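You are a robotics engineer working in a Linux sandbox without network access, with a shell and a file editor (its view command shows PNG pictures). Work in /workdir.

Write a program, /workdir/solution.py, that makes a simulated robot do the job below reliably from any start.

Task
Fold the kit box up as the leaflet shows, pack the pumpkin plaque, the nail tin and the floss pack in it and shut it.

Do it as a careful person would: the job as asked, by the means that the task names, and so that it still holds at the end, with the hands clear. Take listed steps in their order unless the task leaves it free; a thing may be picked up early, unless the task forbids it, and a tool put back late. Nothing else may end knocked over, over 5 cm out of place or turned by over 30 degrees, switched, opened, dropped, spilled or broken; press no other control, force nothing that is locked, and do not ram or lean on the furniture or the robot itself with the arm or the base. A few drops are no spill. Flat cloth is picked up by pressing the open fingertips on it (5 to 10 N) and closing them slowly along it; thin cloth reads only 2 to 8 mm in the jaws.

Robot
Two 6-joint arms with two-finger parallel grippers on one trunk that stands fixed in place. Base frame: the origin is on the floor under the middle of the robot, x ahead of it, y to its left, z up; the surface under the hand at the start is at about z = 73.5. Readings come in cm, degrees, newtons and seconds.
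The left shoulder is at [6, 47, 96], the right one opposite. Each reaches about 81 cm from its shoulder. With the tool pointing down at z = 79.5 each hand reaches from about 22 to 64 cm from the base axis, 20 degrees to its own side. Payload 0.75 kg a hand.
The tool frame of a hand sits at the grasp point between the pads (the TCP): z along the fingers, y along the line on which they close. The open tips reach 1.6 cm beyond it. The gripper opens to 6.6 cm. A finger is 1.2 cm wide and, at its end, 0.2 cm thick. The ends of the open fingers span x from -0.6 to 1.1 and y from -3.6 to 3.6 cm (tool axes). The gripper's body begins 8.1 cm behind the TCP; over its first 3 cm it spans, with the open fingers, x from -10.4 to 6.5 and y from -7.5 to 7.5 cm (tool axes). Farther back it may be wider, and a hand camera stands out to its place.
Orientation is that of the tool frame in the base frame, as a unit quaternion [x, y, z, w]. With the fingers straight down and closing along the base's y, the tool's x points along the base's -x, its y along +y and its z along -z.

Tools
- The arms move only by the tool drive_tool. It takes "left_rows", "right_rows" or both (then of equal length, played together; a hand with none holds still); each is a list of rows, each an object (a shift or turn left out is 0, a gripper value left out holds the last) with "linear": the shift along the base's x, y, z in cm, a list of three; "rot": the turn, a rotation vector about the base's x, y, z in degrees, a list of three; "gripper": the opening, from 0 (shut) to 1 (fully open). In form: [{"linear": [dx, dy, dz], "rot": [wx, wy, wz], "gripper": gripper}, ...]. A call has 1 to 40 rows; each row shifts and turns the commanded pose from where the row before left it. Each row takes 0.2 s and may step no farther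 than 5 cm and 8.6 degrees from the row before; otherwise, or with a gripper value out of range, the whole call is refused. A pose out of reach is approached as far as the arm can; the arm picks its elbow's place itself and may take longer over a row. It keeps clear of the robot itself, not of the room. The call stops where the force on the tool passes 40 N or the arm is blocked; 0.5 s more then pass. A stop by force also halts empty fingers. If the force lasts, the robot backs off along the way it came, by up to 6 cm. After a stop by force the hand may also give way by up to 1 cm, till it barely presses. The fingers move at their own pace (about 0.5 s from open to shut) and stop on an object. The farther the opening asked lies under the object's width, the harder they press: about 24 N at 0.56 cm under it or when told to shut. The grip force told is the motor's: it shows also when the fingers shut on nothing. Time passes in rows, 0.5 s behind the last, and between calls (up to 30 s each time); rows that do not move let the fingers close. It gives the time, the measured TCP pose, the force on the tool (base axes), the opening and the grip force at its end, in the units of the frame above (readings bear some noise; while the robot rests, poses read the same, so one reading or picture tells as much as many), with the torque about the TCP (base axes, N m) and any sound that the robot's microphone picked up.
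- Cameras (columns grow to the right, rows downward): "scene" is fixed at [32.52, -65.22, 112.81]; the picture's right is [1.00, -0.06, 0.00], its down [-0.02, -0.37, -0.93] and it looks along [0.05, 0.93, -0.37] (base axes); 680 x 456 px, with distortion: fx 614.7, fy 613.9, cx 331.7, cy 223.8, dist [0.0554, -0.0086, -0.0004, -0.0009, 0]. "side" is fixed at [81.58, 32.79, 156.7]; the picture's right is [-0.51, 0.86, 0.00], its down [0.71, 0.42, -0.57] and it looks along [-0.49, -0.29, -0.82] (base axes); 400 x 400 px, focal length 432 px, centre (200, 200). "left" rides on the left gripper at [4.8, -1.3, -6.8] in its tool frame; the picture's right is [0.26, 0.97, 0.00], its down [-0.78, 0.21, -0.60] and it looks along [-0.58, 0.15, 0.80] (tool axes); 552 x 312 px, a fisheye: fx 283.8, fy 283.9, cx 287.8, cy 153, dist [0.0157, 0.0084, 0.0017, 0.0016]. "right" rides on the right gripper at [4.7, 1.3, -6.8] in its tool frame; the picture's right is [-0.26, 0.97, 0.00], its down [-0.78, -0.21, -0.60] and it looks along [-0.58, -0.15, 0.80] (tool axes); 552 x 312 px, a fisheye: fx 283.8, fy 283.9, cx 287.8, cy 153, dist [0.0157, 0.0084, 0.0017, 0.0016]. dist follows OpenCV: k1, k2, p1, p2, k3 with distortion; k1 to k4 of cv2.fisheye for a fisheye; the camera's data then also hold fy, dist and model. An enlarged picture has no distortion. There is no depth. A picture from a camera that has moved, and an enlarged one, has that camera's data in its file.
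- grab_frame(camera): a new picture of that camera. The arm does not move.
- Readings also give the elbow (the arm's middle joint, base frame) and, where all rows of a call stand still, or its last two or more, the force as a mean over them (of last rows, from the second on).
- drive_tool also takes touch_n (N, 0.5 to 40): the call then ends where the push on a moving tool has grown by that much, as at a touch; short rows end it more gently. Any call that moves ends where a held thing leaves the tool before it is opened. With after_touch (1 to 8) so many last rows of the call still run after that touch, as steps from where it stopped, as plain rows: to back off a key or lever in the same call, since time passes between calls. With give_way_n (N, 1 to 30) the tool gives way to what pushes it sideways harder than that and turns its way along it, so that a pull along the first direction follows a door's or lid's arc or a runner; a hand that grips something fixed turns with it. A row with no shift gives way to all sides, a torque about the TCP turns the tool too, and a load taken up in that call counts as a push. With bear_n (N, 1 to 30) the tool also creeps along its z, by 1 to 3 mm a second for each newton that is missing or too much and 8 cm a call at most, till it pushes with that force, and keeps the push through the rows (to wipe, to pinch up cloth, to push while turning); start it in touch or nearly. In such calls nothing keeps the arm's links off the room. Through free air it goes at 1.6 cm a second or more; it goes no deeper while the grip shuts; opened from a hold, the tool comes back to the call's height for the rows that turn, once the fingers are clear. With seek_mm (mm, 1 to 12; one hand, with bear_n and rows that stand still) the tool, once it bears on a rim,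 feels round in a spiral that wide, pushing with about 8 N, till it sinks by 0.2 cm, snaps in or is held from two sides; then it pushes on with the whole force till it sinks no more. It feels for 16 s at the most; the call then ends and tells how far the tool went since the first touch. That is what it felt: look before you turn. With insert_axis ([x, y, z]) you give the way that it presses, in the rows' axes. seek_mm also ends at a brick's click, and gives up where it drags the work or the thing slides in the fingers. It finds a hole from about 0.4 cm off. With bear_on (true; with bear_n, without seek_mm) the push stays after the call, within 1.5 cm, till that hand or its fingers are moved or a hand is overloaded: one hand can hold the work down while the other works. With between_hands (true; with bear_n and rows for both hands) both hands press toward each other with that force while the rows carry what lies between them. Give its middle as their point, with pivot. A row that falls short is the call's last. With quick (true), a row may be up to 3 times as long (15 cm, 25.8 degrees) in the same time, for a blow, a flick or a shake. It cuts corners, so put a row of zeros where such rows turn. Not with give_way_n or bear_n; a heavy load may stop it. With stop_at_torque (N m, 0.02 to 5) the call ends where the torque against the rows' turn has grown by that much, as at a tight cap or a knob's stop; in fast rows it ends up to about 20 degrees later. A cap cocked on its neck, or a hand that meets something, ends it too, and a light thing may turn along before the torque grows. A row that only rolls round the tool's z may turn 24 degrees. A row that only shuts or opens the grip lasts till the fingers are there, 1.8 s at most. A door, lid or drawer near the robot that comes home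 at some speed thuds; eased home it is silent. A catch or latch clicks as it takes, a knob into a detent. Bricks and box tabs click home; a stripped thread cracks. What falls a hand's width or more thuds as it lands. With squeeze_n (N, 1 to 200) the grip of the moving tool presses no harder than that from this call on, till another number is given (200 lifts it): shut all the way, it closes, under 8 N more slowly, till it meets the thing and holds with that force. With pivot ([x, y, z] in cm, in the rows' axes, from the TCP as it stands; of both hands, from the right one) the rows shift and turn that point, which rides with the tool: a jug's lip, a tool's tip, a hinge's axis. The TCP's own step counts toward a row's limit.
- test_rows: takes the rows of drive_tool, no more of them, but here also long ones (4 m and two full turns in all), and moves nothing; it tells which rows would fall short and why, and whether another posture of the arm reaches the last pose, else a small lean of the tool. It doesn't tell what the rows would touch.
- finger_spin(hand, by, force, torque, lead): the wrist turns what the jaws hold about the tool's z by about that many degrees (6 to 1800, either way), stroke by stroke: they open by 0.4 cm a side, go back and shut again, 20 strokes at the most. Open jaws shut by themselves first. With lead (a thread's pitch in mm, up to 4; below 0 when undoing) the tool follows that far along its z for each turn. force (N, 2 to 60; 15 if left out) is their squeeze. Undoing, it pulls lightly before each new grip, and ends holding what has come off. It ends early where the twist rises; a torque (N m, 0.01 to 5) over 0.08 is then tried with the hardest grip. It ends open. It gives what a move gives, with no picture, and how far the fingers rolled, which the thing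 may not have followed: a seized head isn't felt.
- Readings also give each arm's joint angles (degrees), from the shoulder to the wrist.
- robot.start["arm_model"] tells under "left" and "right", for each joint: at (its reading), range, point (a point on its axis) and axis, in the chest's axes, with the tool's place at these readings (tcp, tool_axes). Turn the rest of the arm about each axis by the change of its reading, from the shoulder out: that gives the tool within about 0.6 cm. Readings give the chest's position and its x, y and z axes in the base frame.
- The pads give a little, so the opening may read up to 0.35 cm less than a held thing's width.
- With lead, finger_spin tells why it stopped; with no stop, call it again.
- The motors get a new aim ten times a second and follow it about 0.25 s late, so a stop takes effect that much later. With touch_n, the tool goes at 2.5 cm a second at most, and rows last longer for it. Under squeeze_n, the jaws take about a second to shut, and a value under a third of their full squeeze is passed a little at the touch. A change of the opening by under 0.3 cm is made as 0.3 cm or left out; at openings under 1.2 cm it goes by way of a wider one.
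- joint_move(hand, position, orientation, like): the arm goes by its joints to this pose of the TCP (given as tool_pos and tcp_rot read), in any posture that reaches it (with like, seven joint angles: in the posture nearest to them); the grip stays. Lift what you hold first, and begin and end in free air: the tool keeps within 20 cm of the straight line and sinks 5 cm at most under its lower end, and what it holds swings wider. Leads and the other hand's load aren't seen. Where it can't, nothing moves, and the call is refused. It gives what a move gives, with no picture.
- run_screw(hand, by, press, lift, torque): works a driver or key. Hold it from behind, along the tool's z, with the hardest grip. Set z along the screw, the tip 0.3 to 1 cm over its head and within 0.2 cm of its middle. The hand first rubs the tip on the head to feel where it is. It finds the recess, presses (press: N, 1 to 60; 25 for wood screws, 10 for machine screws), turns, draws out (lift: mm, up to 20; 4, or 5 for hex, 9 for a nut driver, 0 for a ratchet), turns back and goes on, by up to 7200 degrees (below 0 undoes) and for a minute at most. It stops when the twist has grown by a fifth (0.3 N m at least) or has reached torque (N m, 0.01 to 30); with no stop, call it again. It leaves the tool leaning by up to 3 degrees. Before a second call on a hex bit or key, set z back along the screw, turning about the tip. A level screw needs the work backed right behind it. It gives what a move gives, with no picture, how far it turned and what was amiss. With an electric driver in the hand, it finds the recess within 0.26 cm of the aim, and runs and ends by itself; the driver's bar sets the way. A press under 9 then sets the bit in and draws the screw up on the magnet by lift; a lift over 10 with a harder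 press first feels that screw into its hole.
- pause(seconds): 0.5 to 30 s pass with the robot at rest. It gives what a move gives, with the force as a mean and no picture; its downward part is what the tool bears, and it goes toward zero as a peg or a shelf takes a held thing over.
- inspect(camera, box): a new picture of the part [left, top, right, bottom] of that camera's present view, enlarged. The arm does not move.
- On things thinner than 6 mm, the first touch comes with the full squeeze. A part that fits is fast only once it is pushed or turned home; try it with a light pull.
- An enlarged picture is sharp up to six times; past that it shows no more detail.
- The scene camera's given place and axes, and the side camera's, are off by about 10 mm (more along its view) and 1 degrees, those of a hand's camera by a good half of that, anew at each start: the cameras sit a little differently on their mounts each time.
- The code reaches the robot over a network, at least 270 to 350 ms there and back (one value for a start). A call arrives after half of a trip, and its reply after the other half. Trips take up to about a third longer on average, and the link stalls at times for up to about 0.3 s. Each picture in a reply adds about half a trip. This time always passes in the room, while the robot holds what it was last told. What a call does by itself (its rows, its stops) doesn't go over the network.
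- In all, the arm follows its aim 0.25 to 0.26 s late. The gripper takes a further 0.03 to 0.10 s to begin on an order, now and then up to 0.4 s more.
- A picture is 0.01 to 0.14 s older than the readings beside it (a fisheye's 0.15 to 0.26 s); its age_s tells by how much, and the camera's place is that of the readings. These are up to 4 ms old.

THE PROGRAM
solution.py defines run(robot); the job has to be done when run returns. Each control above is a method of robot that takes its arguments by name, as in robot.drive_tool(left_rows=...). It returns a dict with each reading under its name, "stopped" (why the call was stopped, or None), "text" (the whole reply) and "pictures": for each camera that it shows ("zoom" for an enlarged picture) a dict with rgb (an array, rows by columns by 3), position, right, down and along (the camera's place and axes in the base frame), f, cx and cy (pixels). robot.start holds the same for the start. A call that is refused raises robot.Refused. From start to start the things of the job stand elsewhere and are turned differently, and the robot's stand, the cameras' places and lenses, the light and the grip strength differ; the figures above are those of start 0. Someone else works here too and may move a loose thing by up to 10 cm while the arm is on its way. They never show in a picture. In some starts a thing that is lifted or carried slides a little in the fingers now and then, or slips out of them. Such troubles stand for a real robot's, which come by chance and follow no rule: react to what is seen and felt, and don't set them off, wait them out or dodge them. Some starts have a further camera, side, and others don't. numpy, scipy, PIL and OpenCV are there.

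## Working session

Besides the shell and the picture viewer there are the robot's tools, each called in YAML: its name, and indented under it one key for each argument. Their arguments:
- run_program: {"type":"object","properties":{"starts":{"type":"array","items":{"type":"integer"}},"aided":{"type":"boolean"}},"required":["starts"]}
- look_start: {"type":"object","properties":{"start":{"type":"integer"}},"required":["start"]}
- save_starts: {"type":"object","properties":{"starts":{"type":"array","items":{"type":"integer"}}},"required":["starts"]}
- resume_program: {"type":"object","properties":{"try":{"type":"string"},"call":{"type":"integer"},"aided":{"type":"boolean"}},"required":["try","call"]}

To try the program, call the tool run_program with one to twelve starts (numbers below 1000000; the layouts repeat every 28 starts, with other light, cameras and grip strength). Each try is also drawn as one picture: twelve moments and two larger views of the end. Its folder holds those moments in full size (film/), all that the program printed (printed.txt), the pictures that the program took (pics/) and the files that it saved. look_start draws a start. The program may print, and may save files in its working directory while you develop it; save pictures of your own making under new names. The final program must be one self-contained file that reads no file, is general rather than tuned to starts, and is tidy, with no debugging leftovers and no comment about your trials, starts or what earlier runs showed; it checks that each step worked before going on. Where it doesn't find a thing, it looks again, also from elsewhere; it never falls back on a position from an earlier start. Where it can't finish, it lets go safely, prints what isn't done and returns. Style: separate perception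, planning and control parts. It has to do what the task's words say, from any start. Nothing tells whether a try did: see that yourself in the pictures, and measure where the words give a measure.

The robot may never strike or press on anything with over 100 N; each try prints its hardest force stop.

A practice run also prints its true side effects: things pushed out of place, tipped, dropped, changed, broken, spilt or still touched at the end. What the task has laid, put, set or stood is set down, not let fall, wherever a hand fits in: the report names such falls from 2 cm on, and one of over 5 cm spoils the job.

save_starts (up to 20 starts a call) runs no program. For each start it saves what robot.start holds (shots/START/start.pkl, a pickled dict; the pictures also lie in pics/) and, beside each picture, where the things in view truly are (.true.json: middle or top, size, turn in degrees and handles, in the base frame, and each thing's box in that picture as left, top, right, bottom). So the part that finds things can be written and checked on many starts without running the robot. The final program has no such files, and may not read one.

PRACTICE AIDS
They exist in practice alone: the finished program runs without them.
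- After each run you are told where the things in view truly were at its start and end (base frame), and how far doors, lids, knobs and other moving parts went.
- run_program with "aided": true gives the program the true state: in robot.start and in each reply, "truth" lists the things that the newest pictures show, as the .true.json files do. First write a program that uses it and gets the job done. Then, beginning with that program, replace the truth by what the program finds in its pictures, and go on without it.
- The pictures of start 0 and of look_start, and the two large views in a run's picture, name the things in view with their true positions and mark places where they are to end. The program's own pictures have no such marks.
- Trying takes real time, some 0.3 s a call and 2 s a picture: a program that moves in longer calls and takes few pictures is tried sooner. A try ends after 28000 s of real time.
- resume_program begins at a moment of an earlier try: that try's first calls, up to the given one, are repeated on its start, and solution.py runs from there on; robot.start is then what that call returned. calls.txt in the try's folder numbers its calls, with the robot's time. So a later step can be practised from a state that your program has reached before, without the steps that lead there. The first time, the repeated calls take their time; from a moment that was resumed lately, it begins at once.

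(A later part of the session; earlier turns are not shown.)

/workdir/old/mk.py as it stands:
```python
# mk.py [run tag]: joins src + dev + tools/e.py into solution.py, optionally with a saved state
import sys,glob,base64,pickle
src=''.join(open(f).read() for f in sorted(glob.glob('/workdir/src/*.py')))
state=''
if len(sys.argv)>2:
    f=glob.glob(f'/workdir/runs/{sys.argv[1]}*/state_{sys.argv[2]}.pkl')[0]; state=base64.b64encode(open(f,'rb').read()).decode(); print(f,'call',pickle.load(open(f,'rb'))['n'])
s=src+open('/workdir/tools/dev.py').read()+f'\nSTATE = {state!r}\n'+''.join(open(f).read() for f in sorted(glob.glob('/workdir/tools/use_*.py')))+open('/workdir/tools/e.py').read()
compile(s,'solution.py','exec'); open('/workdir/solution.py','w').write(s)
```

```bash
cd /workdir && cat src/f_strokes.py src/f_strokes2.py
```

```text
# ================================================================ planning
# A way point: the hand's pose, the opening asked, and the force that the hand's point 'at' shall exert.
Step = namedtuple('Step', 'pose opening push at', defaults=(None, np.zeros(3), np.zeros(3)))


class Stroke:
    """Steps in the box frame: in through free air, at work, and back out. outcome is the angle it should leave."""

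    def __init__(self, kind, entry, work, back, outcome=None, tool=None):
        self.kind, self.entry, self.work, self.back, self.outcome, self.tool = kind, entry, work, back, outcome, tool
        self.opening = entry[0].opening

    def poses(self):
        picks = np.linspace(0, len(self.work) - 1, min(len(self.work), 7)).round().astype(int)
        return np.array([step.pose for step in self.entry[:1] + [self.work[n] for n in picks]])


# ---------------------------------------------------------------- one-handed strokes
# One finger stands on the card and holds it down; the other moves a panel well past where it is to stay.
FLOOR, HOVER, ABOVE = 0.2, 1.2, 7.0
FLIPS = (1, -1)
OVERBEND = {**dict.fromkeys(SIDES, 165), **dict.fromkeys(WINGS, 168), 'flap': 128, 'inner': 70}


def springs_back_to(angle):
    return 0.62 * (angle - 14)


def ray(degrees):
    """Direction (inward, up) of a panel that is folded up so far."""
    return np.array([-cos(degrees), sin(degrees)])


class Crease:
    """A hand across a hinge whose parent panel lies flat; it leans inward about its inner finger's end.

    flip tells which finger is the inner one.
    """
    FACE_LEAN, MOST_LEAN = 5.0, 38.0

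    def __init__(self, hinge, angle, flip):
        self.frame, self.depth, self.angle, self.flip = PANELS[hinge].frame, PANELS[hinge].depth, angle, flip
        self.inset = min(6.15 - self.depth * cos(angle) - 0.1 * (angle > 5), self.depth + 0.7)

    def step(self, lean, opening, asked=None, press=0, height=FLOOR, short=0):
        axes, at = turn(Y, lean) @ downward(-90 * self.flip), Y * self.flip * opening / 2
        return Step(self.frame @ frame(axes, (self.inset - short, 0, height) - axes @ at), asked, -press * Z, at)

    def entry(self, lean):
        short = 0.8 * (self.inset > 2.2)
        return [self.step(lean, OPEN, OPEN, 0, *place) for place in ((ABOVE, short), (HOVER, short), (HOVER, 0))]

    def unwinding(self, lean, opening):
        """Lets the panel spring back with the card still held down, and leaves."""
        openings = np.r_[opening, opening, np.linspace(opening, OPEN, 8)[1:], OPEN]
        leans, asked = lean * np.r_[1, np.linspace(0.9, 0, 9)], [None] * 3 + list(openings[2:])
        return ([self.step(*state, 12) for state in zip(leans, openings, asked)]
                + [self.step(0, OPEN, OPEN), self.step(0, OPEN, height=ABOVE)])

    def lifting(self):
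        """Takes a low panel by its edge and rolls it up."""
        kind, lean, press = ('scoop', -1.2, 25) if self.angle < 5 else ('hoist', 0, 21)
        work = [self.step(lean, OPEN, None, press), self.step(23, 6), self.step(46, 6)]
        return Stroke(kind, self.entry(lean), work, [], self.angle + 18, self)

    def closing_way(self, last):
        """Angles, leans and openings by which the outer finger takes the panel as near to the last angle as it can."""
        way, inner = [], np.array([self.inset, FLOOR])
        for angle in np.linspace(self.angle, last, int(abs(last - self.angle) / 5) + 2):
            along, outward = ray(angle), ray(angle - 90)
            tip, edge = (radius * along + HALF_CARD * outward - inner for radius in (2.8, self.depth))
            lean = np.clip(min(angle - 72, heading(tip[1], -tip[0])), 0, self.MOST_LEAN)
            closing, finger = turn(Z, -lean)[:2, :2].T
            opening = -edge @ closing - edge @ finger * np.tan(np.radians(self.FACE_LEAN))
            if angle - lean > 90 - self.FACE_LEAN:
                opening = (inner @ outward - HALF_CARD) / (closing @ outward)
                if (inner - opening * closing) @ along < 2.0 or edge @ closing > -0.2:
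                    break
            way.append((angle, lean, opening))
        return way

    def closing(self, last):
        """Shuts the fingers on a standing panel, so that it folds over inward."""
        way = self.closing_way(last)
        work = [self.step(0, OPEN, None, 18)] + [self.step(lean, wide - 0.15, wide - 0.5, 18) for _, lean, wide in way]
        back = [state[1:] for state in way[::-2] if state[0] >= min(110, way[-1][0])]
        back = [self.step(lean, wide, wide, 14) for lean, wide in back] + self.unwinding(*back[-1])
        return Stroke('press', self.entry(0), work, back, max(springs_back_to(way[-1][0] - 8), self.angle))

    def nudging(self):
        """Pushes a wall that has sagged back upright."""
        work = [self.step(2, wide, wide, 14) for wide in np.linspace(OPEN, self.inset - 0.1, 5)]
        back = work[-2::-1] + [self.step(2, OPEN), self.step(2, OPEN, height=ABOVE)]
        return Stroke('press', self.entry(2), work, back, 86)


class Corner:
    """A hand at the foot of an ear on a standing side: one finger is the anchor, the other sweeps the ear round.

    Points are given as (inward from the side, inward along the side), from the ear's hinge.
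    """

    def __init__(self, ear, angles, flip):
        signs = np.sign(PANELS[ear].hinge[:2])
        self.origin, self.axes, self.flip = signs * (7.65, 7.35), np.diag(-signs), flip
        self.angle, self.overhang = angles[ear], max(5 * cos(angles[PANELS[ear].parent]), 0)

    @staticmethod
    def along(angle):
        return np.array([sin(angle), -cos(angle)])

    def step(self, anchor, point, lean, press=0, height=FLOOR):
        anchor, point = (self.origin + self.axes @ place for place in (anchor, point))
        opening, toward = min(norm(anchor - point) / cos(lean), OPEN), heading(*(anchor - point)[::-1])
        axes, at = downward(toward - 90 * self.flip, lean, toward), Y * self.flip * opening / 2
        return Step(frame(axes, (*anchor, height) - axes @ at), opening, -press * Z, at)

    def stroke(self, anchor, way, press, clearance, outcome):
        start, lean = way[0]
        entry = [self.step(anchor - clearance, start - clearance, lean, 0, ABOVE), self.step(anchor, start, lean, 0, HOVER)]
        back = [self.step(anchor, *state, 0.65 * press) for state in way[:1:-2] + way[1:2]]
        back += [self.step(anchor, *way[1], 0, height) for height in (FLOOR, ABOVE)]
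        return Stroke('press', entry, [self.step(anchor, *state, press) for state in way], back, outcome)

    def straddle(self, radius):
        inward = self.along(self.angle + 90)
        start = radius * self.along(self.angle) - inward * (self.overhang * max(inward[0], 0) + 0.5)
        return start + OPEN * inward, [(start, 2)], 1.2 * inward

    def pinching(self):
        """Shuts the fingers while turning with the ear, which stays square between them."""
        anchor, way, clearance = self.straddle(3.0)
        for angle in np.arange(self.angle - 4, 175, 5):
            inward = self.along(angle + 90)
            if anchor @ inward < 0.45:
                break
            way.append((anchor - (anchor @ inward + 0.1) * inward, 3))
        return self.stroke(anchor, way, 20, clearance, self.angle + 18)

    def pivoting(self):
        """Swings the ear past the anchor."""
        anchor, way, clearance = self.straddle(5.2)
        for gain in np.arange(-4, 175 - self.angle, 6):
            point = self.along(self.angle + gain) * np.interp(gain, (0, 30, 100), (5.2, 4.4, 4.0))
            if self.angle + gain > 110 and (norm(point - anchor) > OPEN or point[0] < 2.7):
                break
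            way.append((point, np.interp(gain, (0, 30), (3, 9))))
        return self.stroke(anchor, way, 20, clearance, 72)

    def tucking(self):
        """Lays the ear against its side."""
        start = 4.2 * self.along(self.angle) - 0.8 * self.along(self.angle + 90)
        anchor = np.array([6.3, min(3.2, start[1] + np.sqrt(6.5 ** 2 - (6.3 - start[0]) ** 2))])
        way = [(self.along(angle) * np.interp(angle, (self.angle, 170), (4.2, 3.7)),
                np.interp(angle, (self.angle, 110, 160), (3, 8, 22))) for angle in np.linspace(self.angle - 4, 172, 19)]
        return self.stroke(anchor, [(start, 2)] + way, 14, 0, 94)


def has_folded_ear(side, angles):
    return any(angles[ear] > 25 for ear in EARS if PANELS[ear].parent == side)


def folding_stroke(hinge, angles, flip):
    """The stroke that takes a hinge on from where it stands."""
    angle = angles[hinge]
    if hinge in EARS:
        corner = Corner(hinge, angles, flip)
        return corner.pinching() if angle < 33 else corner.pivoting() if angle < 55 else corner.tucking()
    if angle < 30:
        return Crease(hinge, angle, flip).lifting()
    if has_folded_ear(hinge, angles):
        return Crease(hinge, angle - 4, flip).nudging()
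    return Crease(hinge, angle, flip).closing(OVERBEND[hinge])


# ---------------------------------------------------------------- two-handed strokes
# The left hand works from the lid's end of the box, the right one from its front.
def fingertip(flip, lean, y, z, ahead=0, down=0):
    """The shut right hand's end, y behind the front hinge, pushing toward the lid and down."""
    return Step(frame(downward(90 - 90 * flip, lean, 90), (0, y - 7.65, z)), 0, np.array([0, ahead, -down]))


def fork(lean, y, z, ahead=0, down=0):
    """Likewise the open left hand, with its fingers side by side and its camera under them."""
    return Step(frame(downward(-90, lean, 90), (0, y - 7.65, z)), OPEN, np.array([0, ahead, -down]))


def pinning():
    """The left hand holds the base down."""
    return Stroke('pin', [fork(22, 8, ABOVE), fork(22, 8, 1.8)], [fork(22, 8, 0.4, 0, 22)], [fork(22, 8, 0.4), fork(22, 8, 4)])


def creasing_front(angles, flip):
    """The right hand gets under the inner wall as far as its root, and swings the front wall up once."""
    edge = -6 - 5 * cos(angles['inner'] - 12)
    entry = [fingertip(flip, -33, edge - 1.2, z) for z in (ABOVE, 1.8)]
    work = [fingertip(flip, -33, *state) for state in ((edge - 1, 0.5), (-8, 0.5, 1), (-6.5, 0.55, 1.5))]
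    work += [fingertip(flip, -33, *6.6 * ray(angle), *2 * ray(angle + 100) * (1, -1)) for angle in range(16, 83, 11)]
    return Stroke('front', entry, work, [fingertip(flip, -33, -8.5, 6), fingertip(flip, -33, -9, 11)])


def on_front(front, top, inner, along):
    """Where a fingertip touches the front wall from outside, so far up it and on over its top and the inner wall."""
    ways, parts = np.cumsum([front, top, inner]), np.clip(along - np.array([0, 5.31, 5.99]), 0, (5.31, 0.68, 5))
    return ray(ways) @ parts + 0.35 * ray(ways[parts > 0][-1] - 90)


def on_ridge(flip, z, down, ahead=4):
    """The back of the right hand's fingers lies across the top of the front wall."""
    return fingertip(flip, -60, 2.0, z, ahead, down)


def raising_front(angles, flip):
    """The right hand raises the front wall, rolls the inner wall over and presses on the ridge between them."""
    top, inner = angles['top'], angles['inner'] + 5
    along = 4.4 if top + inner > 75 else 8.2
    work = [fingertip(flip, -48, *on_front(front, top, inner, along), ahead)
            for front, ahead in np.linspace((angles['front'] - 14, 0), (89, 2), 6)]
    if along < 5:
        work += [fingertip(flip, *state) for state in ((-52, -0.4, 5.6, 2), (-57, 0.3, 6.3, 2, 2), (-60, 1.2, 6.2, 3, 6))]
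    else:
        work += [fingertip(flip, lean, *on_front(89, top, angle, along), 2.5, 3)
                 for lean, angle in np.linspace((-48, inner), (-58, 90 - top), 4)[1:]]
    work += [on_ridge(flip, 6.0, 9, 3), on_ridge(flip, 5.8, 18)]
    entry = [Step(shifted(work[0].pose, shift), 0) for shift in ((0, -2, 5), (0, -1.2, 0))]
    back = [on_ridge(flip, 5.7, 0, 0), fingertip(flip, -60, 2, 8), fingertip(flip, -35, 0, 10.5)]
    return Stroke('front', entry, work, back, tool=flip)


def pushing_inner_wall():
    """The left hand comes over the rolled inner wall and pushes it home."""
    entry = [fork(22, 8, 4), fork(36, 8, 8), fork(40, 5, 7.7)]
    work = [fork(40, *state) for state in ((4.6, 4.8, 0, 2), (4.25, 3.7, -2, 4), (3.3, 2.7, -4, 4), (2.6, 2.2, -5, 3),
                                           (2.05, 1.95, -6, 3), (1.6, 1.8, -6, 3), (1.25, 1.7, -6, 2), (1.1, 1.7, -8, 2),
                                           (1.0, 1.7, -11, 2))]
    return Stroke('front', entry, work, [fork(40, 1.8, 1.7), fork(40, 4.2, 2.7), fork(32, 7, 9)])


def face_grasp(name, angles, flip, tilt):
    """The hand's pose with a standing panel between its fingers, tilted about the line on which they close."""
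    axes = turn(Z, tilt) @ turn(Y, -90) @ downward(-90 * flip)
    return panel_frames(angles)[name] @ PANELS[name].frame @ frame(axes, (2.1 - PANELS[name].depth) * X)


def leading(poses):
    """Takes a panel by its faces at the first pose, and lets go of it at the last."""
    entry = [Step(poses[0] @ frame(origin=-depth * Z), 3.2) for depth in (6, 3, 0)]
    back = [Step(poses[-1] @ frame(origin=-depth * Z), 3.2) for depth in (0, 0, 0, 7)]
    return Stroke('lead', entry, [Step(pose, 0) for pose in poses], back)


def hauling(poses):
    """Leads the box along, a little off the table so that it does not drag."""
    return leading(poses[:1] + [shifted(pose, 0.3 * Z) for pose in poses] + poses[-1:])


def sliding(poses):
    """Presses on the base at the first pose, and lifts off at the last."""
    work = [Step(poses[0], OPEN, -14 * Z)] + [
        Step(after, OPEN, 14 * (0.3 * unit((after - before)[:3, 3]) - Z)) for before, after in zip(poses, poses[1:])]
    entry = [Step(shifted(poses[0], height * Z), OPEN) for height in (ABOVE, HOVER)]
    return Stroke('slide', entry, work, [Step(shifted(poses[-1], height * Z), OPEN) for height in (0, ABOVE)])


def lifting_lid(wing, angles, flip):
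    """The left hand takes a wing by its faces and swings the lid up with it, which creases the back wall."""
    grasp = face_grasp(wing, angles, flip, 38 * np.sign(PANELS[wing].hinge[0]))
    return leading([about(PANELS['back'].hinge, X, angle - angles['back']) @ grasp
                    for angle in np.r_[np.linspace(angles['back'], 92, 19), np.linspace(92, 55, 9)[1:]]])


def lid_finger(flip, lean, place, push):
    """The open left hand, with one finger's end at this place (y, z); the other one backs the wall up."""
    axes, at = downward(90 - 90 * flip, lean, 90), -3.2 * flip * Y
    return Step(frame(axes, np.r_[0, place] - axes @ at), 6.4, np.r_[0, push], at)


def behind_lid(flip, back, lid, radius, lean, force=0):
    outward = ray(270 - back - lid)
    gap = 0.25 + max(0, (14.25 - radius) * np.tan(np.radians(114 - back - lid - lean)))
    place = (7.65, 0) + 5.3 * ray(180 - back) + radius * ray(180 - back - lid) + gap * outward
    return lid_finger(flip, lean, place, -force * (outward if back + lid < 140 else ray(90)))


def upon_lid(flip, lid, force):
    return lid_finger(flip, 39, (3.0, 5.3 + (4.65 * cos(lid) + 0.25) / sin(lid)), (0, -force))


def upon_flap(flip, lid, flap, force=0):
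    _, y, z = apply(panel_frames({**FLAT, 'back': 90, 'lid': lid, 'flap': flap})['flap'], (0, 30, -0.35))
    return fingertip(flip, -55, y + 7.65, z, *(force * ray(lid + flap)))


LOWERING = np.array([61, 63, 65, 65, 67, 69, 71, 71, 73, 75, 77, 77])
LidSteps = namedtuple('LidSteps', 'before lowering after')


def lowering_lid(back, lid, flip):
    """The left hand pushes the lid over from these angles and lowers it."""
    states = [(40, 0, 11, 48), (60, 0, 10, 45), (80, 2, 8, 45), (90, 14, 6, 42, 3), (90, 35, 5.6, 40, 2),
              (90, 50, 5.6, 39, 2), (90, 58, 5.6, 39, 3)]
    lid = min(lid, 50)
    states = [(back - 6, lid, np.interp(back + lid, (45, 100), (11, 6)), 48)] + [
        (state[0], max(state[1], lid), *state[2:]) for state in states if state[0] > min(back, 85)]
    before = [behind_lid(flip, *state) for state in states] + [upon_lid(flip, 59, 3)]
    steps = LidSteps(before, [upon_lid(flip, angle + 2, 6) for angle in LOWERING], [upon_lid(flip, 84, 6)])
    entry = [Step(before[0].pose @ frame(origin=-depth * Z), 6.4) for depth in (7, 0)]
    back = [upon_lid(flip, 84, 0), Step(shifted(steps.after[0].pose, 6 * Z))]
    return Stroke('lid', entry, before + steps.after, back, tool=steps)


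def guiding_flap(flap, flip):
    """The right hand holds the box by its ridge, then leads the flap in behind it, and presses the lid flush."""
    def tips(*states):
        return [fingertip(flip, *state) for state in states]

    before = tips((-50, 2, 5.4), (-50, 1.0, 5.9), (-55, -1.2, 6.5), (-55, -3, 8.8))
    before += [upon_flap(flip, 59, min(flap, 80) + gain) for gain in (-20, 0)]
    before += [upon_flap(flip, 59, angle, 5) for angle in (85, 100, 114)]
    lowering = [upon_flap(flip, lid, np.interp(lid, (71, 77), (114, 106)), 5) for lid in LOWERING]
    after = tips((-55, 0, 6.6), (-55, -1, 8), (-50, 1.6, 9), (-50, 1.7, 7), (-50, 1.7, 5.5, 0, 5), (-50, 1.7, 5.3, 0, 12))
    hold = tips((-50, 1.8, 6.3), (-50, 2.0, 5.4, 0, 6), (-50, 2.0, 5.1, 1, 20))
    return Stroke('lid', tips((-50, 0.5, 9)), hold, tips((-50, 1.7, 5.6), (-50, 1.0, 7.5), (-40, -6, 12)),
                  tool=LidSteps(before, lowering, after))


# ---------------------------------------------------------------- grasps of an item
Grasp = namedtuple('Grasp', 'pose width')
Haul = namedtuple('Haul', 'margin side grasp goal')


def grasps(item, yaws, leans):
    """The hand's poses in the item's frame; it leans only about the line on which it closes."""
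    return [Grasp(frame(downward(yaw) @ turn(Y, lean), (0.45 + 0.5 * abs(sin(lean)) - ITEM_HEIGHT) * Z),
                  2 * item.half[0 if yaw % 180 else 1]) for yaw in yaws for lean in leans]


def setting_down(item):
    """Strokes, one for each way round, that stand for putting the item in its slot."""
    steps = [Step(item.slot @ grasp.pose, grasp.width + 0.8) for grasp in grasps(item, (0, 180), [0])]
    return [Stroke('pack', [step._replace(pose=shifted(step.pose, ABOVE * Z))], [step], []) for step in steps]


def room_inside(item, pose):
    """How far the item, at this pose in the box frame, keeps from where the lid's wings and flap come down."""
    corners = apply(pose, item.top)[:, :2]
    return min((corners - (-6.6, -6.2)).min(), ((6.6, 6.9) - corners).min())
```

```bash
cd /workdir && cat src/g_plan.py src/h_ctrl.py
```

```text
# ---------------------------------------------------------------- routes, viewpoints and places
# What a place of the box must allow: for each need (a side and strokes) one of its strokes, the hinges in each of
# the states, and so much room from the items' middles.
Demands = namedtuple('Demands', 'needs states berth', defaults=((), 0))


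def lowest_point(poses):
    balls = hand_balls(OPEN)
    return (apply(poses[..., None, :, :], balls[:, :3])[..., 2] - balls[:, 3]).min(-1)


def bulk_of(boxes):
    """The block that the open box fills."""
    return boxes @ frame(origin=(0, 11.9, 5.4)), np.array([8.0, 19.9, 5.4])


def cheapest_ways(start, toll):
    """On a grid with a toll for each cell: the cost of getting to each cell, and a function that gives the way."""
    moves = grid(*[(-1, 0, 1)] * 3)
    lengths, cost = norm(moves, axis=-1), np.full(toll.shape, 1e6)
    cost[start] = 0
    for _ in range(sum(toll.shape)):
        cost = np.minimum(cost, ndimage.grey_erosion(cost, structure=-lengths, mode='constant', cval=1e6) + toll)

    def way_to(goal):
        way = [goal]
        while way[-1] != start:
            around = np.clip(way[-1] + moves.reshape(-1, 3).astype(int), 0, np.array(toll.shape) - 1)
            total = cost[tuple(around.T)] + np.where(np.all(around == way[-1], 1), np.inf, lengths.ravel())
            way.append(tuple(around[total.argmin()]))
        return way[::-1]

    return cost, way_to


class Planner:
    """Plans for the arms as they stand, among the room's obstacles and the items on the table."""
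    PLACES = (24, 50, 1.5), (0, 36, 2), (-40, 85, 8)
    TOLLS = (-3, 0, 0.5, 1, 1.5), (900, 70, 14, 2, 0)
    SPOTS = np.array([spot for spot in itertools.product(range(24, 47, 2), range(-12, 31, 2), range(0, 360, 30))
                      if sum(spot[:2]) > 22])
    ATTITUDES = np.array([downward(yaw) @ turn(Y, pitch) @ turn(X, roll)
                          for yaw in range(0, 360, 30) for pitch in (0, 20, 38) for roll in (-20, 0, 20)])

    def __init__(self, arms):
        self.arms, self.room, self.items = arms, Room(), {}

    def blocks(self, besides=None):
        return [(pose, item.half) for item, pose in self.items.items() if item is not besides]

    def distance(self, points, blocks=None):
        blocks = self.blocks() if blocks is None else blocks
        return np.min([self.room.distance(points)] + [block_distance(*block, points) for block in blocks], 0)

    def margin(self, side, poses, opening=OPEN, least_bend=20, blocks=None):
        """The least room that an arm has to spare on the way through these poses (the last axis of poses)."""
        q, balls = self.arms[side].calibration.readings(poses), hand_balls(opening)
        clearance = self.distance(apply(poses[..., None, :, :], balls[:, :3]), blocks) - balls[:, 3]
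        wraps = np.any(np.abs(np.diff(q, axis=-2)) > 180, (-1, -2))
        return np.minimum(leeway(side, q, least_bend), clearance.min(-1)).min(-1) - 20 * wraps

    def route(self, side, goal, floor):
        """Poses by which the hand rises over the floor's height, swings over by its joints and comes down."""
        calibration, routes = self.arms[side].calibration, []
        ends = calibration.readings(np.array([self.arms[side].aim(), goal]))

        def raised(q, height, by_shoulder):
            poses = calibration.hand(q)
            rise = np.maximum(height - lowest_point(poses), 0)[:, None]
            if by_shoulder:
                return q - np.degrees(rise / norm((poses[:, :3, 3] - shoulder(side))[:, :2], axis=1)[:, None]) * np.eye(6)[1]
            q = calibration.readings(shifted(poses, rise * Z))
            return q + np.maximum(25 - q[:, 2:3], 0) * (0, -0.5, 1, 0, -0.5, 0)

        for height, by_shoulder in itertools.product(np.linspace(floor, max(floor, TABLE + TALLEST + 2), 4), (False, True)):
            slopes = [raised(ends, level, by_shoulder) for level in (height - 12, height - 8, height - 4)]
            across = raised(np.linspace(*raised(ends, height, by_shoulder), 11), height, by_shoulder)
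            q = np.vstack([[pair[0] for pair in slopes], across, [pair[1] for pair in slopes[::-1]], ends[1:]])
            way = calibration.hand(q[np.r_[np.abs(np.diff(q, axis=0)).max(1) > 0.1, True]])
            room = self.margin(side, way[1:-1], least_bend=0) if len(way) > 2 else 1
            routes.append((min(room, 0.5) - 0.005 * height - 0.1 * by_shoulder, [*way[:-1], goal]))
        return max(routes, key=lambda route: route[0])[1]

    # ------------------------------------------------------------ where to look from
    def viewpoint(self, side, target, axes, distance):
        """The hand's poses with these axes from which its camera sees the target so far away, clear of the fingers."""
        ahead = apply(self.arms[side].calibration.lens, distance * unit(np.array([0, -0.15, 1])))
        return frame(axes, target - axes @ ahead)

    def nearest_clear(self, side, pose):
        """This pose, drawn toward the free air in front of the shoulder as far as is needed."""
        free = np.array([31, -30 * SIGN[side], TABLE + TALLEST + 3])
        poses = shifted(pose, np.linspace(0, 1, 30)[:, None] * (free - pose[:3, 3]))
        return poses[np.minimum(self.margin(side, poses[:, None], least_bend=10), 1).argmax()]

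    def outlook(self, side, target, distance, floor, taken, doubt):
        """A pose to look at the target from, apart from the views taken; doubt rates a view that might be had."""
        arm = self.arms[side]
        poses = np.vstack([self.viewpoint(side, target, self.ATTITUDES, distance + more) for more in (0, 7)])
        cameras = poses @ arm.calibration.lens
        lacks = [0.5 - self.margin(side, poses[:, None], least_bend=12), floor - lowest_point(poses)]
        lacks += [1 - norm((cameras - view.camera)[:, :3, 3], axis=1) / 14 for view in taken]
        cost = 30 * np.maximum(lacks, 0).sum(0) + np.abs(arm.calibration.readings(poses) - arm.q).max(1) / 150
        cost[len(self.ATTITUDES):] += 1
        return poses[min(np.argsort(cost)[:45], key=lambda n: cost[n] + doubt(arm.view.seen_from(cameras[n])))]

    # ------------------------------------------------------------ where to have the box
    def margins(self, side, strokes, boxes):
        return np.array([self.margin(side, boxes[..., None, :, :] @ stroke.poses(), stroke.opening) for stroke in strokes])

    def best(self, side, strokes, box):
        return strokes[self.margins(side, strokes, box).argmax()]

    def clearance(self, boxes, angles):
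        """The room round the box at these poses."""
        points = apply(border_frames(panel_frames(angles)), BORDER_POINT)[::5]
        return self.distance(apply(boxes[..., None, :, :], points)).min(-1)

    def fitness(self, boxes, demands):
        """The least margin with which the demands are met at these poses of the box."""
        margins = [self.margins(side, strokes, boxes).max(0) for side, strokes in demands.needs]
        margins += [self.clearance(boxes, state) + 1 for state in demands.states]
        if demands.berth:
            margins += [block_distance(*bulk_of(boxes), pose[:3, 3]) - demands.berth + 2 for pose in self.items.values()]
        return np.min(margins, 0)

    def moving(self, box, angles, demands, wishes):
        """The stroke (base frame) by which the left hand takes the box to a fit place; also that pose and its fitness.

        The box is led by a standing panel, a side rather than a wing, or else slid without turning.
        """
        grips = [(hauling, face_grasp(name, angles, flip, tilt), 1.5 * (name in WINGS)) for name in SIDES + WINGS
                 if 48 < angles[name] < 110 for flip in FLIPS for tilt in (0, -25, 25)]
        grips += [(sliding, frame(downward(yaw), (0, 1.5, FLOOR)), 1) for yaw in (0, 90, 180, 270)]
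        places = grid(*[now + step * np.arange(min((low - now) // step, 0), max((high - now) // step, 0) + 1)
                        for now, (low, high, step) in zip(place_of(box), self.PLACES)])
        boxes, plans = lying(places, BOX_LEVEL), []
        start = np.unravel_index(norm(places - place_of(box), axis=-1).argmin(), places.shape[:3])
        fitness, tight = self.fitness(boxes, demands), np.interp(self.clearance(boxes, angles), *self.TOLLS)
        worth = np.minimum(fitness, 2.2) + 0.1 * np.minimum(fitness, 6) + 0.5 * np.clip(self.fitness(boxes, wishes), -3, 2)
        for kind, grip, dislike in grips:
            short = np.interp(self.margin('left', (boxes @ grip)[..., None, :, :]), (-5, 0, 0.7), (1000, 28, 0))
            turning = (kind is sliding) * np.abs(places[..., 2] - places[start][2])
            cost, way_to = cheapest_ways(start, tight + short + 100 * turning)
            merit = worth - 0.03 * cost - 0.07 * short[start] - 0.5 * grip[2, 2] - 0.02 * norm(grip[:2, 3]) - dislike
            goal = np.unravel_index(merit.argmax(), merit.shape)
            plans.append((merit[goal], kind, grip, way_to(goal)))
        _, kind, grip, way = max(plans, key=lambda plan: plan[0])
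        return kind([boxes[cell] @ grip for cell in way]), boxes[way[-1]], fitness[way[-1]]

    # ------------------------------------------------------------ how to get an item to its slot
    def haul(self, item, box):
        """The item's next move: into its slot if a hand can do that, else to a spot from which one can."""
        source, blocks = self.items[item], self.blocks(item)
        around = blocks + [bulk_of(box)]
        inside = room_inside(item, inv(box) @ source) > -2

        def room(side, grasp, poses, blocks):
            hands = np.stack([shifted(poses, ABOVE * Z), poses], -3) @ grasp.pose
            return np.minimum(self.margin(side, hands, grasp.width + 1.2, blocks=blocks), 2.5)

        def onward(poses, blocks):
            return [Haul(np.minimum(room(side, grasp, poses, blocks), room(side, grasp, goal, [])), side, grasp, goal)
                    for side in SIGN for grasp in grasps(item, (0, 180), [0])
                    for goal in box @ item.slot @ frame(turn(Z, [0, 180]))]

        direct = max(onward(source, blocks if inside else around), key=lambda haul: haul.margin)
        if direct.margin > 0.2 or inside:
            return direct
        spots = lying(self.SPOTS, ITEM_TOP)
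        free = self.distance(apply(spots[:, None], item.top - Z), around).min(1)
        worth = np.minimum(np.max([haul.margin for haul in onward(spots, around)], 0), free - 1)
        worth -= 0.01 * norm((spots - source)[:, :3, 3], axis=1)
        takes = [(room(side, grasp, source, around) - 0.02 * heading(abs(grasp.pose[0, 2]) + abs(grasp.pose[1, 2]), 1)
                  - 0.3 * (grasp.width > 2 * item.half[1]), side, grasp)
                 for side in SIGN for grasp in grasps(item, (0, 90, 180, 270), (0, -15, 15, -28, 28, -40, 40))]
        relays = []
        for margin, side, grasp in sorted(takes, key=lambda take: -take[0])[:4]:
            margins = np.minimum(worth, room(side, grasp, spots, around))
            relays.append(Haul(min(margin, margins.max()), side, grasp, spots[margins.argmax()]))
        return max([direct] + relays, key=lambda haul: haul.margin)


# ================================================================ control
class Trouble(Exception):
    """A step did not go as planned."""


class Link:
    """The robot, with its newest readings and the number of clicks heard."""

    def __init__(self, robot):
        self.robot, self.readings, self.clicks = robot, robot.start, 0

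    def call(self, tool, **arguments):
        try:
            self.readings = getattr(self.robot, tool)(**arguments)
        except self.robot.Refused as refusal:
            raise Trouble(f'{tool} was refused: {refusal}') from None
        self.clicks += self.readings['text'].count('click')
        return self.readings

    def drive(self, ways, carrying=False, **options):
        """Drive each arm through its way, a row for each step; gives the number of rows that were done."""
        reply = self.call('drive_tool', **{arm.side + '_rows': list(map(arm.row, way)) for arm, way in ways.items()},
                          **options)
        stop = reply['stopped'] or next((reply[key] for key in reply if 'out of reach' in key), None)
        if not stop:
            return max(map(len, ways.values()))
        for arm in ways:
            arm.restart(arm.told_pose())
        let_go = re.search(r'row (\d+).*held thing', str(stop))
        if let_go and not carrying:
            return max(int(let_go[1]) - 1, 1)
        raise Trouble(f'a move fell short: {stop}')


class Arm:
    """Drives one hand to true poses, making up for calibration, sag, friction and the joints' softness.

    Steps are given in the frame 'base'.
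    """
    STIFFNESS = np.array([0.75, 5, 4, 1, 2, 0.5])
    FRICTION = np.array([0.02, 0.75, 0.38, 0.1, 0.2, 0.1])

    def __init__(self, link, side):
        self.link, self.side, self.base, self.squeeze = link, side, np.eye(4), 200
        self.view = View(link.robot.start['pictures'][side])
        self.calibration = Calibration(side, inv(self.told_pose()) @ self.view.told)
        self.restart(self.told_pose())

    def reading(self, name):
        return np.array(self.link.readings[f'{self.side}_{name}'], float)

    def told_pose(self):
        return frame(Rotation.from_quat(self.reading('tcp_rot')).as_matrix(), self.reading('tool_pos')) @ ENDS

    def pose(self):
        return self.calibration.hand(joint_angles(self.side, self.told_pose()))

    def aim(self):
        return self.calibration.hand(self.q)

    def lag(self, step):
        """How far the hand is from a step's place, in the axes of base."""
        return (step.pose - inv(self.base) @ self.pose())[:3, 3]

    def opening(self):
        return float(self.reading('grip_width'))

    def force(self):
        """The force that the world exerts on the hand."""
        return self.reading('mean force' if f'{self.side}_mean force' in self.link.readings else 'ft_force')

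    def torque_about(self, point):
        """The world's torque on the hand (N m, in the axes of base) about a point given in the hand's frame."""
        lever = self.told_pose()[:3, :3] @ (-ENDS[:3, 3] - point) / 100
        return (self.reading('ft_torque') + np.cross(lever, self.reading('ft_force'))) @ self.base[:3, :3]

    def look(self, margin=5):
        picture = self.link.robot.grab_frame(camera=self.side)['pictures'][self.side]
        self.view = self.calibration.place_camera(View(picture, self.opening()), margin)
        self.view.balance()
        return self.view

    def restart(self, sent):
        """Go on from where the hand is, with this as the pose that the motors were last given."""
        self.sent, self.q = sent, joint_angles(self.side, self.told_pose())
        self.drag, self.strain, self.push, self.excess = np.zeros(6), np.zeros(6), np.zeros(3), 0.0

    def command(self, q):
        friction = self.FRICTION * self.drag * np.interp(norm(self.push), (0, 10), (1, 0.45))
        return links(self.side, q - sag(q, 1.22, 0.42) - (0, 0, 0, 0, 0.08, 0) + friction + self.strain)[2]

    def resync(self):
        """In free air: give the motors an absolute pose, so that their aim is known exactly."""
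        self.restart(self.sent)
        tcp = self.command(self.q) @ inv(ENDS)
        self.link.call('joint_move', hand=self.side, position=tcp[:3, 3].tolist(),
                       orientation=Rotation.from_matrix(tcp[:3, :3]).as_quat().tolist(),
                       like=self.reading('joint angles').tolist())
        self.sent = tcp @ ENDS

    def trim(self):
        """In free air: take what is left of the tracking error into the next rows."""
        self.sent, self.excess = self.command(joint_angles(self.side, self.told_pose())), 0.0

    def row(self, step):
        q, push = self.calibration.readings(self.base @ step.pose), self.base[:3, :3] @ step.push
        axes, points, hand = links(self.side, q)
        strain = np.sum(axes * np.cross(apply(hand, step.at) - points, push), 1) / 100 / self.STIFFNESS
        self.drag = np.clip(self.drag + (q - self.q + 0.3 * (strain - self.strain)) / 0.06, -1, 1)
        self.q, self.strain, self.push = q, strain, push
        before, after = self.sent @ inv(ENDS), self.command(q) @ inv(ENDS)
        shift, swing = (after - before)[:3, 3], rotvec(after[:3, :3] @ before[:3, :3].T)
        share = 1 / max(norm(shift) / 4.9, norm(swing) / 8.5, 1)
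        self.sent = frame(turn(swing, share) @ before[:3, :3], before[:3, 3] + share * shift) @ ENDS
        row = {'linear': (share * shift).tolist(), 'rot': (share * swing).tolist()}
        return row if step.opening is None else {**row, 'gripper': float(np.clip(step.opening / OPEN, 0, 1))}

    def move(self, *steps, speed=2.5, spin=6.0, rest=0, squeeze=None, **options):
        """Go straight through the steps (speed in cm and spin in degrees a row), then rest for so many rows."""
        way, start, push = [], inv(self.base) @ self.aim(), self.push @ self.base[:3, :3]
        for step in steps:
            swing = rotvec(step.pose[:3, :3] @ start[:3, :3].T)
            first, last = apply(start, step.at), apply(step.pose, step.at)
            joints = np.ptp(self.calibration.readings(self.base @ np.array([start, step.pose])), axis=0).max()
            count = int(np.ceil(max(norm(last - first) / speed, norm(swing) / spin, min(joints, 90) / (1.5 * spin),
                                    norm(step.push - push) / 8, 0.5) - 0.01))
            for part in np.arange(1, count + 1) / count:
                axes = turn(swing, part) @ start[:3, :3]
                pose = frame(axes, first + part * (last - first) - axes @ step.at)
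                way.append(step._replace(pose=pose, push=push + part * (step.push - push)))
            start, push = step.pose, step.push
        way += way[-1:] * rest
        if squeeze not in (None, self.squeeze):
            self.squeeze = options['squeeze_n'] = squeeze
        while way:
            way = way[self.link.drive({self: way[:40]}, **options):]

    def bear(self, *steps, **options):
        """Move while pressing down; what the force then reads beyond the push is eased in later steps."""
        self.move(*[step._replace(push=step.push + self.excess * Z) for step in steps], **options)
        self.excess = np.clip(self.excess + 0.6 * (self.force() + steps[-1].push)[2], -7, 7)

    def follow(self, route, opening, **options):
        """Go along a route in free air; the fingers take the opening once the hand has risen."""
        self.base = np.eye(4)
        risen = min(np.argmax(lowest_point(np.array(route)) > TABLE + 6), len(route) - 2)
        self.move(*[Step(pose, opening if n > risen else None) for n, pose in enumerate(route)],
                  speed=3.2, spin=7, rest=1, **options)
```

```bash
cd /workdir && cat tools/e.py tools/dev.py tools/mk.py | head -330
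```

```text
# ---- logging
def T(h):
    t = true_angles(2); return round(t[h]) if h in t else '?'
def job_state(job):
    return dict(arms={s: {k: v for k, v in a.__dict__.items() if k not in ('link', 'view')} for s, a in job.arms.items()}, box=job.lookout.box, angles=dict(job.angles), room=job.planner.room,
                items={i.name: p for i, p in job.planner.items.items()}, floor=job.crew.floor, time=job.crew.link.readings['time'], parked=set(job.crew.parked), locked=job.locked, packed=[i.name for i in job.packed], M=DEV.get('M'))
def restore(job, st):
    st = thaw(st); by = {i.name: i for i in ITEMS}; DEV['n'] = st['n']; DEV['M'] = st['M']; DEV['truth'] = st['truth']
    for s, a in job.arms.items(): a.__dict__.update(st['arms'][s]); a.view.hide_fingers(a.calibration.lens, OPEN, 5)
    job.lookout.box, job.lookout.angles, job.planner.room = st['box'], st['angles'], st['room']; job.planner.items = {by[k]: p for k, p in st['items'].items() if k not in st['packed']}
    job.crew.floor, job.crew.parked, job.locked, job.packed = st['floor'], st['parked'], st['locked'], [by[k] for k in st['packed']]
def save(job): record('states.pkl', **job_state(job))
def err(pose, name='kit box'):
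    e = place_of(DEV['M'] @ pose) - true_place(name); e[2] = (e[2] + 90) % 180 - 90; return e
def after_setup(r, job):
    DEV['M'] = lying(true_place(), BOX_LEVEL) @ inv(job.lookout.box) if 'kit box' in DEV['truth'] else np.eye(4)
    note('SETUP', place_of(job.lookout.box), *[err(p, i.name) for i, p in job.planner.items.items()], f"{_time.time()-DEV['t0']:.0f}s")
def after_track(r, views, guess, angles, ranges, *a):
    DEV['fits'] = DEV.get('fits', []) + [f'{r[0].share:.2f}/{r[0].count}/{min(r[1], 99):.0f}']
    record('views.pkl', view=views[-1], nth=len(views), guess=guess, angles=dict(angles), ranges=ranges, args=a, M=DEV['M'], fit=r[0].angles)
def after_observe(r, look, ranges, side='left'):
    t = true_angles(1); off = [f'{short(h)}{look.angles[h]:.0f}/{t[h]:.0f}' for h in t if h not in ranges and abs(look.angles[h] - t[h]) > 6]
    note(DEV.pop('did', side), *[f'{short(h)}={look.angles[h]:.0f}/{T(h)}' for h in ranges], *[f"^{DEV['max'].get(h, 0):.0f}" for h in list(ranges)[-1:] if DEV.get('max')], 'e', err(look.box), *DEV.pop('fits', []), *(['OFF'] + off if off else []))
def before_perform(crew, stroke, base):
    DEV['max'] = {}
    m = crew.planner.margins('left', [stroke], base)[0]; DEV['did'] = f"{stroke.kind}{len(stroke.work)} m{m:.1f}" 
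wrap(Job, 'set_up', after=after_setup); wrap(None, 'track_box', after=after_track); wrap(Lookout, 'observe', after=after_observe); wrap(Crew, 'perform', before=before_perform)
wrap(Planner, 'moving', after=lambda r, p, box, angles, demands, wishes: note('place', place_of(box), '->', place_of(r[1]), p.fitness(box, demands), '->', r[2], p.fitness(r[1], wishes)))
def start_trace(hinges, name='kit box'):
    def f(crew, *a):
        DEV['trace'] = (hinges, name, lying(true_place(name))); note('TRACE', *hinges, *[f"m{JOB.planner.margins(side, [s], a[-1][side])[0]:.1f}" for s in a if isinstance(s, Stroke) for side in ['right' if s.work[0].pose[1, 2] > 0 else 'left']])
    return f
def after_drive(r, link, ways, *a, **k):
    for h, v in true_angles(0).items(): DEV.setdefault('max', {})[h] = max(v, DEV.get('max', {}).get(h, -99))
    if 'trace' not in DEV: return
    hinges, name, first = DEV['trace']; t = true_angles(0)
    for arm in ways:
        if np.allclose(arm.base, np.eye(4)) and hinges: continue
        base = arm.base if hinges else lying(true_place(name)); tip = (inv(base) @ (np.eye(4) if hinges else DEV['M']) @ arm.pose())[:3, 3] + (0, 7.65 * bool(hinges), 0); f = arm.force() @ base[:3, :3]
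        note('  ', arm.side[0], tip, 'F', *[f'{v:.0f}' for v in f], '|', *[f'{t[h]:.0f}' if h in t else '?' for h in hinges], '' if hinges else f'w{arm.opening():.1f}', '|', place_of(inv(first) @ lying(true_place(name))))
wrap(Link, 'drive', after=after_drive)
wrap(Crew, 'crease_front', before=start_trace(['front', 'top', 'inner'])); wrap(Crew, 'lock_front', before=start_trace(['front', 'top', 'inner'] + SIDES + FRONT_EARS)); wrap(Crew, 'shut_lid', before=start_trace(['back', 'lid', 'flap'] + WINGS + BACK_EARS))
wrap(Crew, 'carry', before=lambda crew, haul, source: start_trace([], [i.name for i, p in JOB.planner.items.items() if p is source][0])(crew))
wrap(Job, 'attempt', after=lambda *a: DEV.pop('trace', 0))
wrap(Planner, 'haul', after=lambda r, p, item, box: note('haul', item.name, r.side, r.margin, 'w', r.grasp.width, 'lean', np.degrees(np.arccos(-r.grasp.pose[2, 2])), place_of(p.items[item]), '->', place_of(r.goal)))
wrap(Item, 'find', after=lambda r, item, views, *a: 'M' in DEV and (record('finds.pkl', view=views[-1], name=item.name, args=a, M=DEV['M']), note('find', item.name, None if r is None else err(r, item.name), '' if r is None else item.shown(views[-1], r))))
wrap(Crew, 'withdraw', before=lambda c: note('WITHDRAW', repr(sys.exc_info()[1])[:150]))
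wrap(Job, 'make_room', before=lambda job, *a, **k: save(job))
wrap(Planner, 'route', after=lambda r, p, side, *a: len(r) > 2 and p.margin(side, np.array(r)[1:-1], least_bend=0) < -.5 and note('route', side, p.margin(side, np.array(r)[:, None], least_bend=0)))
def run(robot):
    global JOB
    job = JOB = Job(Counted(robot))
    try:
        if STATE: restore(job, min(pickle.loads(zlib.decompress(base64.b64decode(STATE))), key=lambda st: abs(st['time'] - robot.start['time'])))
        else: job.set_up()
        experiment(job); note('DONE', f"{_time.time()-DEV['t0']:.0f}s")
    except Exception as e:
        note('FAIL', repr(e)[:300], [(f.name, f.lineno) for f in traceback.extract_tb(e.__traceback__)][1:]); job.crew.withdraw()
    for side in SIGN: job.attempt(job.crew.park, side)
def experiment(job): job.work()


# ======== development wrapper
import sys, pickle, base64, builtins, traceback, zlib, time as _time
np.set_printoptions(precision=2, suppress=True, linewidth=200)
DEV = {'n': 0, 'truth': {}, 't0': _time.time()}
TRUE_NAMES = {'front wall': 'front', 'wall top': 'top', 'inner wall': 'inner', 'back wall': 'back', 'lid flap': 'flap', 'left lid wing': 'left wing', 'right lid wing': 'right wing'}
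def true_angles(age=1): return {TRUE_NAMES.get(k[8:], k[8:]): t['now'] for k, t in DEV['truth'].items() if 'now' in t and t['n'] >= DEV['n'] - age}
def true_place(name='kit box'):
    t = DEV['truth'].get(name); return np.r_[t['centre'][:2], t['yaw']] if t else np.full(3, np.nan)
def short(h): return ''.join(w[0] for w in h.split()) if ' ' in h else h[:2]
def fmt(x):
    if isinstance(x, (float, np.floating)): return f'{x:.1f}'
    if isinstance(x, np.ndarray): return '[' + ' '.join(f'{v:.1f}' for v in x.ravel()) + ']'
    return x
def note(*a):
    with open('log.txt', 'a') as f: builtins.print(DEV['n'], *map(fmt, a), file=f)
class Counted:
    def __init__(s, r):
        s.r = r; s.start = dict(r.start); s.Refused = r.Refused; pics = r.start['pictures']
        s.start['pictures'] = {side: pics.get(side) or pics.get('left') or pics['right'] for side in SIGN}
    def __getattr__(s, k):
        def f(**kw):
            r = getattr(s.r, k)(**kw); DEV['n'] += 1
            for t in r.get('truth', []): DEV['truth'][t['name']] = {**t, 'n': DEV['n']}
            for key in r:
                if 'sound' in key or 'heard' in key: note('SOUND', r[key])
            if r.get('stopped'): note('STOP', r['stopped'][:110])
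            return r
        return f
def wrap(owner, name, after=None, before=None):
    get, put = (globals().__getitem__, globals().__setitem__) if owner is None else (lambda n: getattr(owner, n), lambda n, v: setattr(owner, n, v))
    f = get(name)
    def g(*a, **k):
        if before: before(*a, **k)
        r = f(*a, **k)
        if after: after(r, *a, **k)
        return r
    put(name, g)
def freeze(x):
    if isinstance(x, View): return ('View!', {**x.__dict__, 'rgb': np.uint8(np.clip(x.rgb / 1.5, 0, 255).round()), 'gain': 1.5, 'hidden': np.packbits(x.hidden), 'fingers': np.packbits(x.fingers)})
    if isinstance(x, Room): return ('Room!', np.array(x.heights, np.float16))
    if isinstance(x, Calibration): return ('Cal!', (x.side, x.told_lens, x.errors, x.anchor))
    if isinstance(x, dict): return {k: freeze(v) for k, v in x.items()}
    if isinstance(x, list): return [freeze(v) for v in x]
    return x
def thaw(x):
    if isinstance(x, tuple) and len(x) == 2 and isinstance(x[0], str) and x[0].endswith('!'):
        if x[0] == 'Room!': return Room(x[1].astype(float))
        if x[0] == 'Cal!': return Calibration(*x[1])
        v = View.__new__(View); v.__dict__.update(x[1]); v.rgb = v.rgb.astype(np.float32) * v.__dict__.pop('gain', 1); h, w = v.rgb.shape[:2]
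        v.hidden, v.fingers = (np.unpackbits(m)[:h*w].reshape(h, w) > 0 for m in (v.hidden, v.fingers)); return v
    if isinstance(x, dict): return {k: thaw(v) for k, v in x.items()}
    if isinstance(x, list): return [thaw(v) for v in x]
    return x
def record(file, **things):
    with open(file, 'ab') as f: pickle.dump(freeze(dict(n=DEV['n'], truth=dict(DEV['truth']), **things)), f)
# mk.py [run call]...: joins src + dev + tools/e.py into solution.py, optionally with the states saved at those calls; mk.py final: src only
import sys,glob,base64,pickle,zlib
src=''.join(open(f).read() for f in sorted(glob.glob('/workdir/src/*.py')))
states=[]
for run,call in zip(sys.argv[1::2],sys.argv[2::2]):
    f=(glob.glob(f'/workdir/runs/{run}/states.pkl') or glob.glob(f'/workdir/runs/{run}*/states.pkl'))[0]; found=[]
    with open(f,'rb') as h:
        while h.peek(1): found.append(pickle.load(h))
    states.append([s for s in found if s['n']<=int(call)][-1]); print(f.split('/')[-2],'call',states[-1]['n'])
state=base64.b64encode(zlib.compress(pickle.dumps(states))).decode() if states else ''
s=src if sys.argv[1:]==['final'] else src+open('/workdir/tools/dev.py').read()+f'\nSTATE = {state!r}\n'+open('/workdir/tools/e.py').read()
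compile(s,'solution.py','exec'); open('/workdir/solution.py','w').write(s)
```

```bash
cd /workdir && nproc && time (OMP_NUM_THREADS=1 timeout 500 tools/py tools/dry.py 0 6 2>&1 | tail -40)
```

```text
2
start0 route-0.8 route-0.8 lead1.5[44. 13. -7.] route-0.3 lead2.0[38. 19. 41.] lead2.0[ 40.  21. -31.] lead4.1[40. 19. 17.] CREASE 2.7 2.5[40. 19.  1.] FRONT 3.5 2.6[40. 19.  1.] lead5.5[40. 19.  1.] lead1.3[ 41.  19. -23.] | lead0.9[49.  3. 41.] HAUL 2.2 0.0 2.4[44. 13. 41.] lead5.8[44. 13. 41.] LID [3.9 4.7] 4.0[40. 15.  1.] 48
start6 lead3.6[34. 17. 38.] lead6.1[ 31.  15. -10.] lead0.8[34. 13.  6.] CREASE 2.8 1.8[37. 11. -2.] FRONT 2.8 2.6[37. 11. -2.] lead3.9[37. 11. -2.] lead3.7[ 36.   1. -18.] lead3.7[42.  5. 38.] | lead5.3[43.  7. 22.] HAUL -0.6 2.3 2.2[40. 17. 30.] lead5.0[40. 17. 30.] LID [1.6 1.6] 4.6[37. 11.  6.] 52
real	1m10.199s
user	1m54.734s
sys	0m2.396s
```

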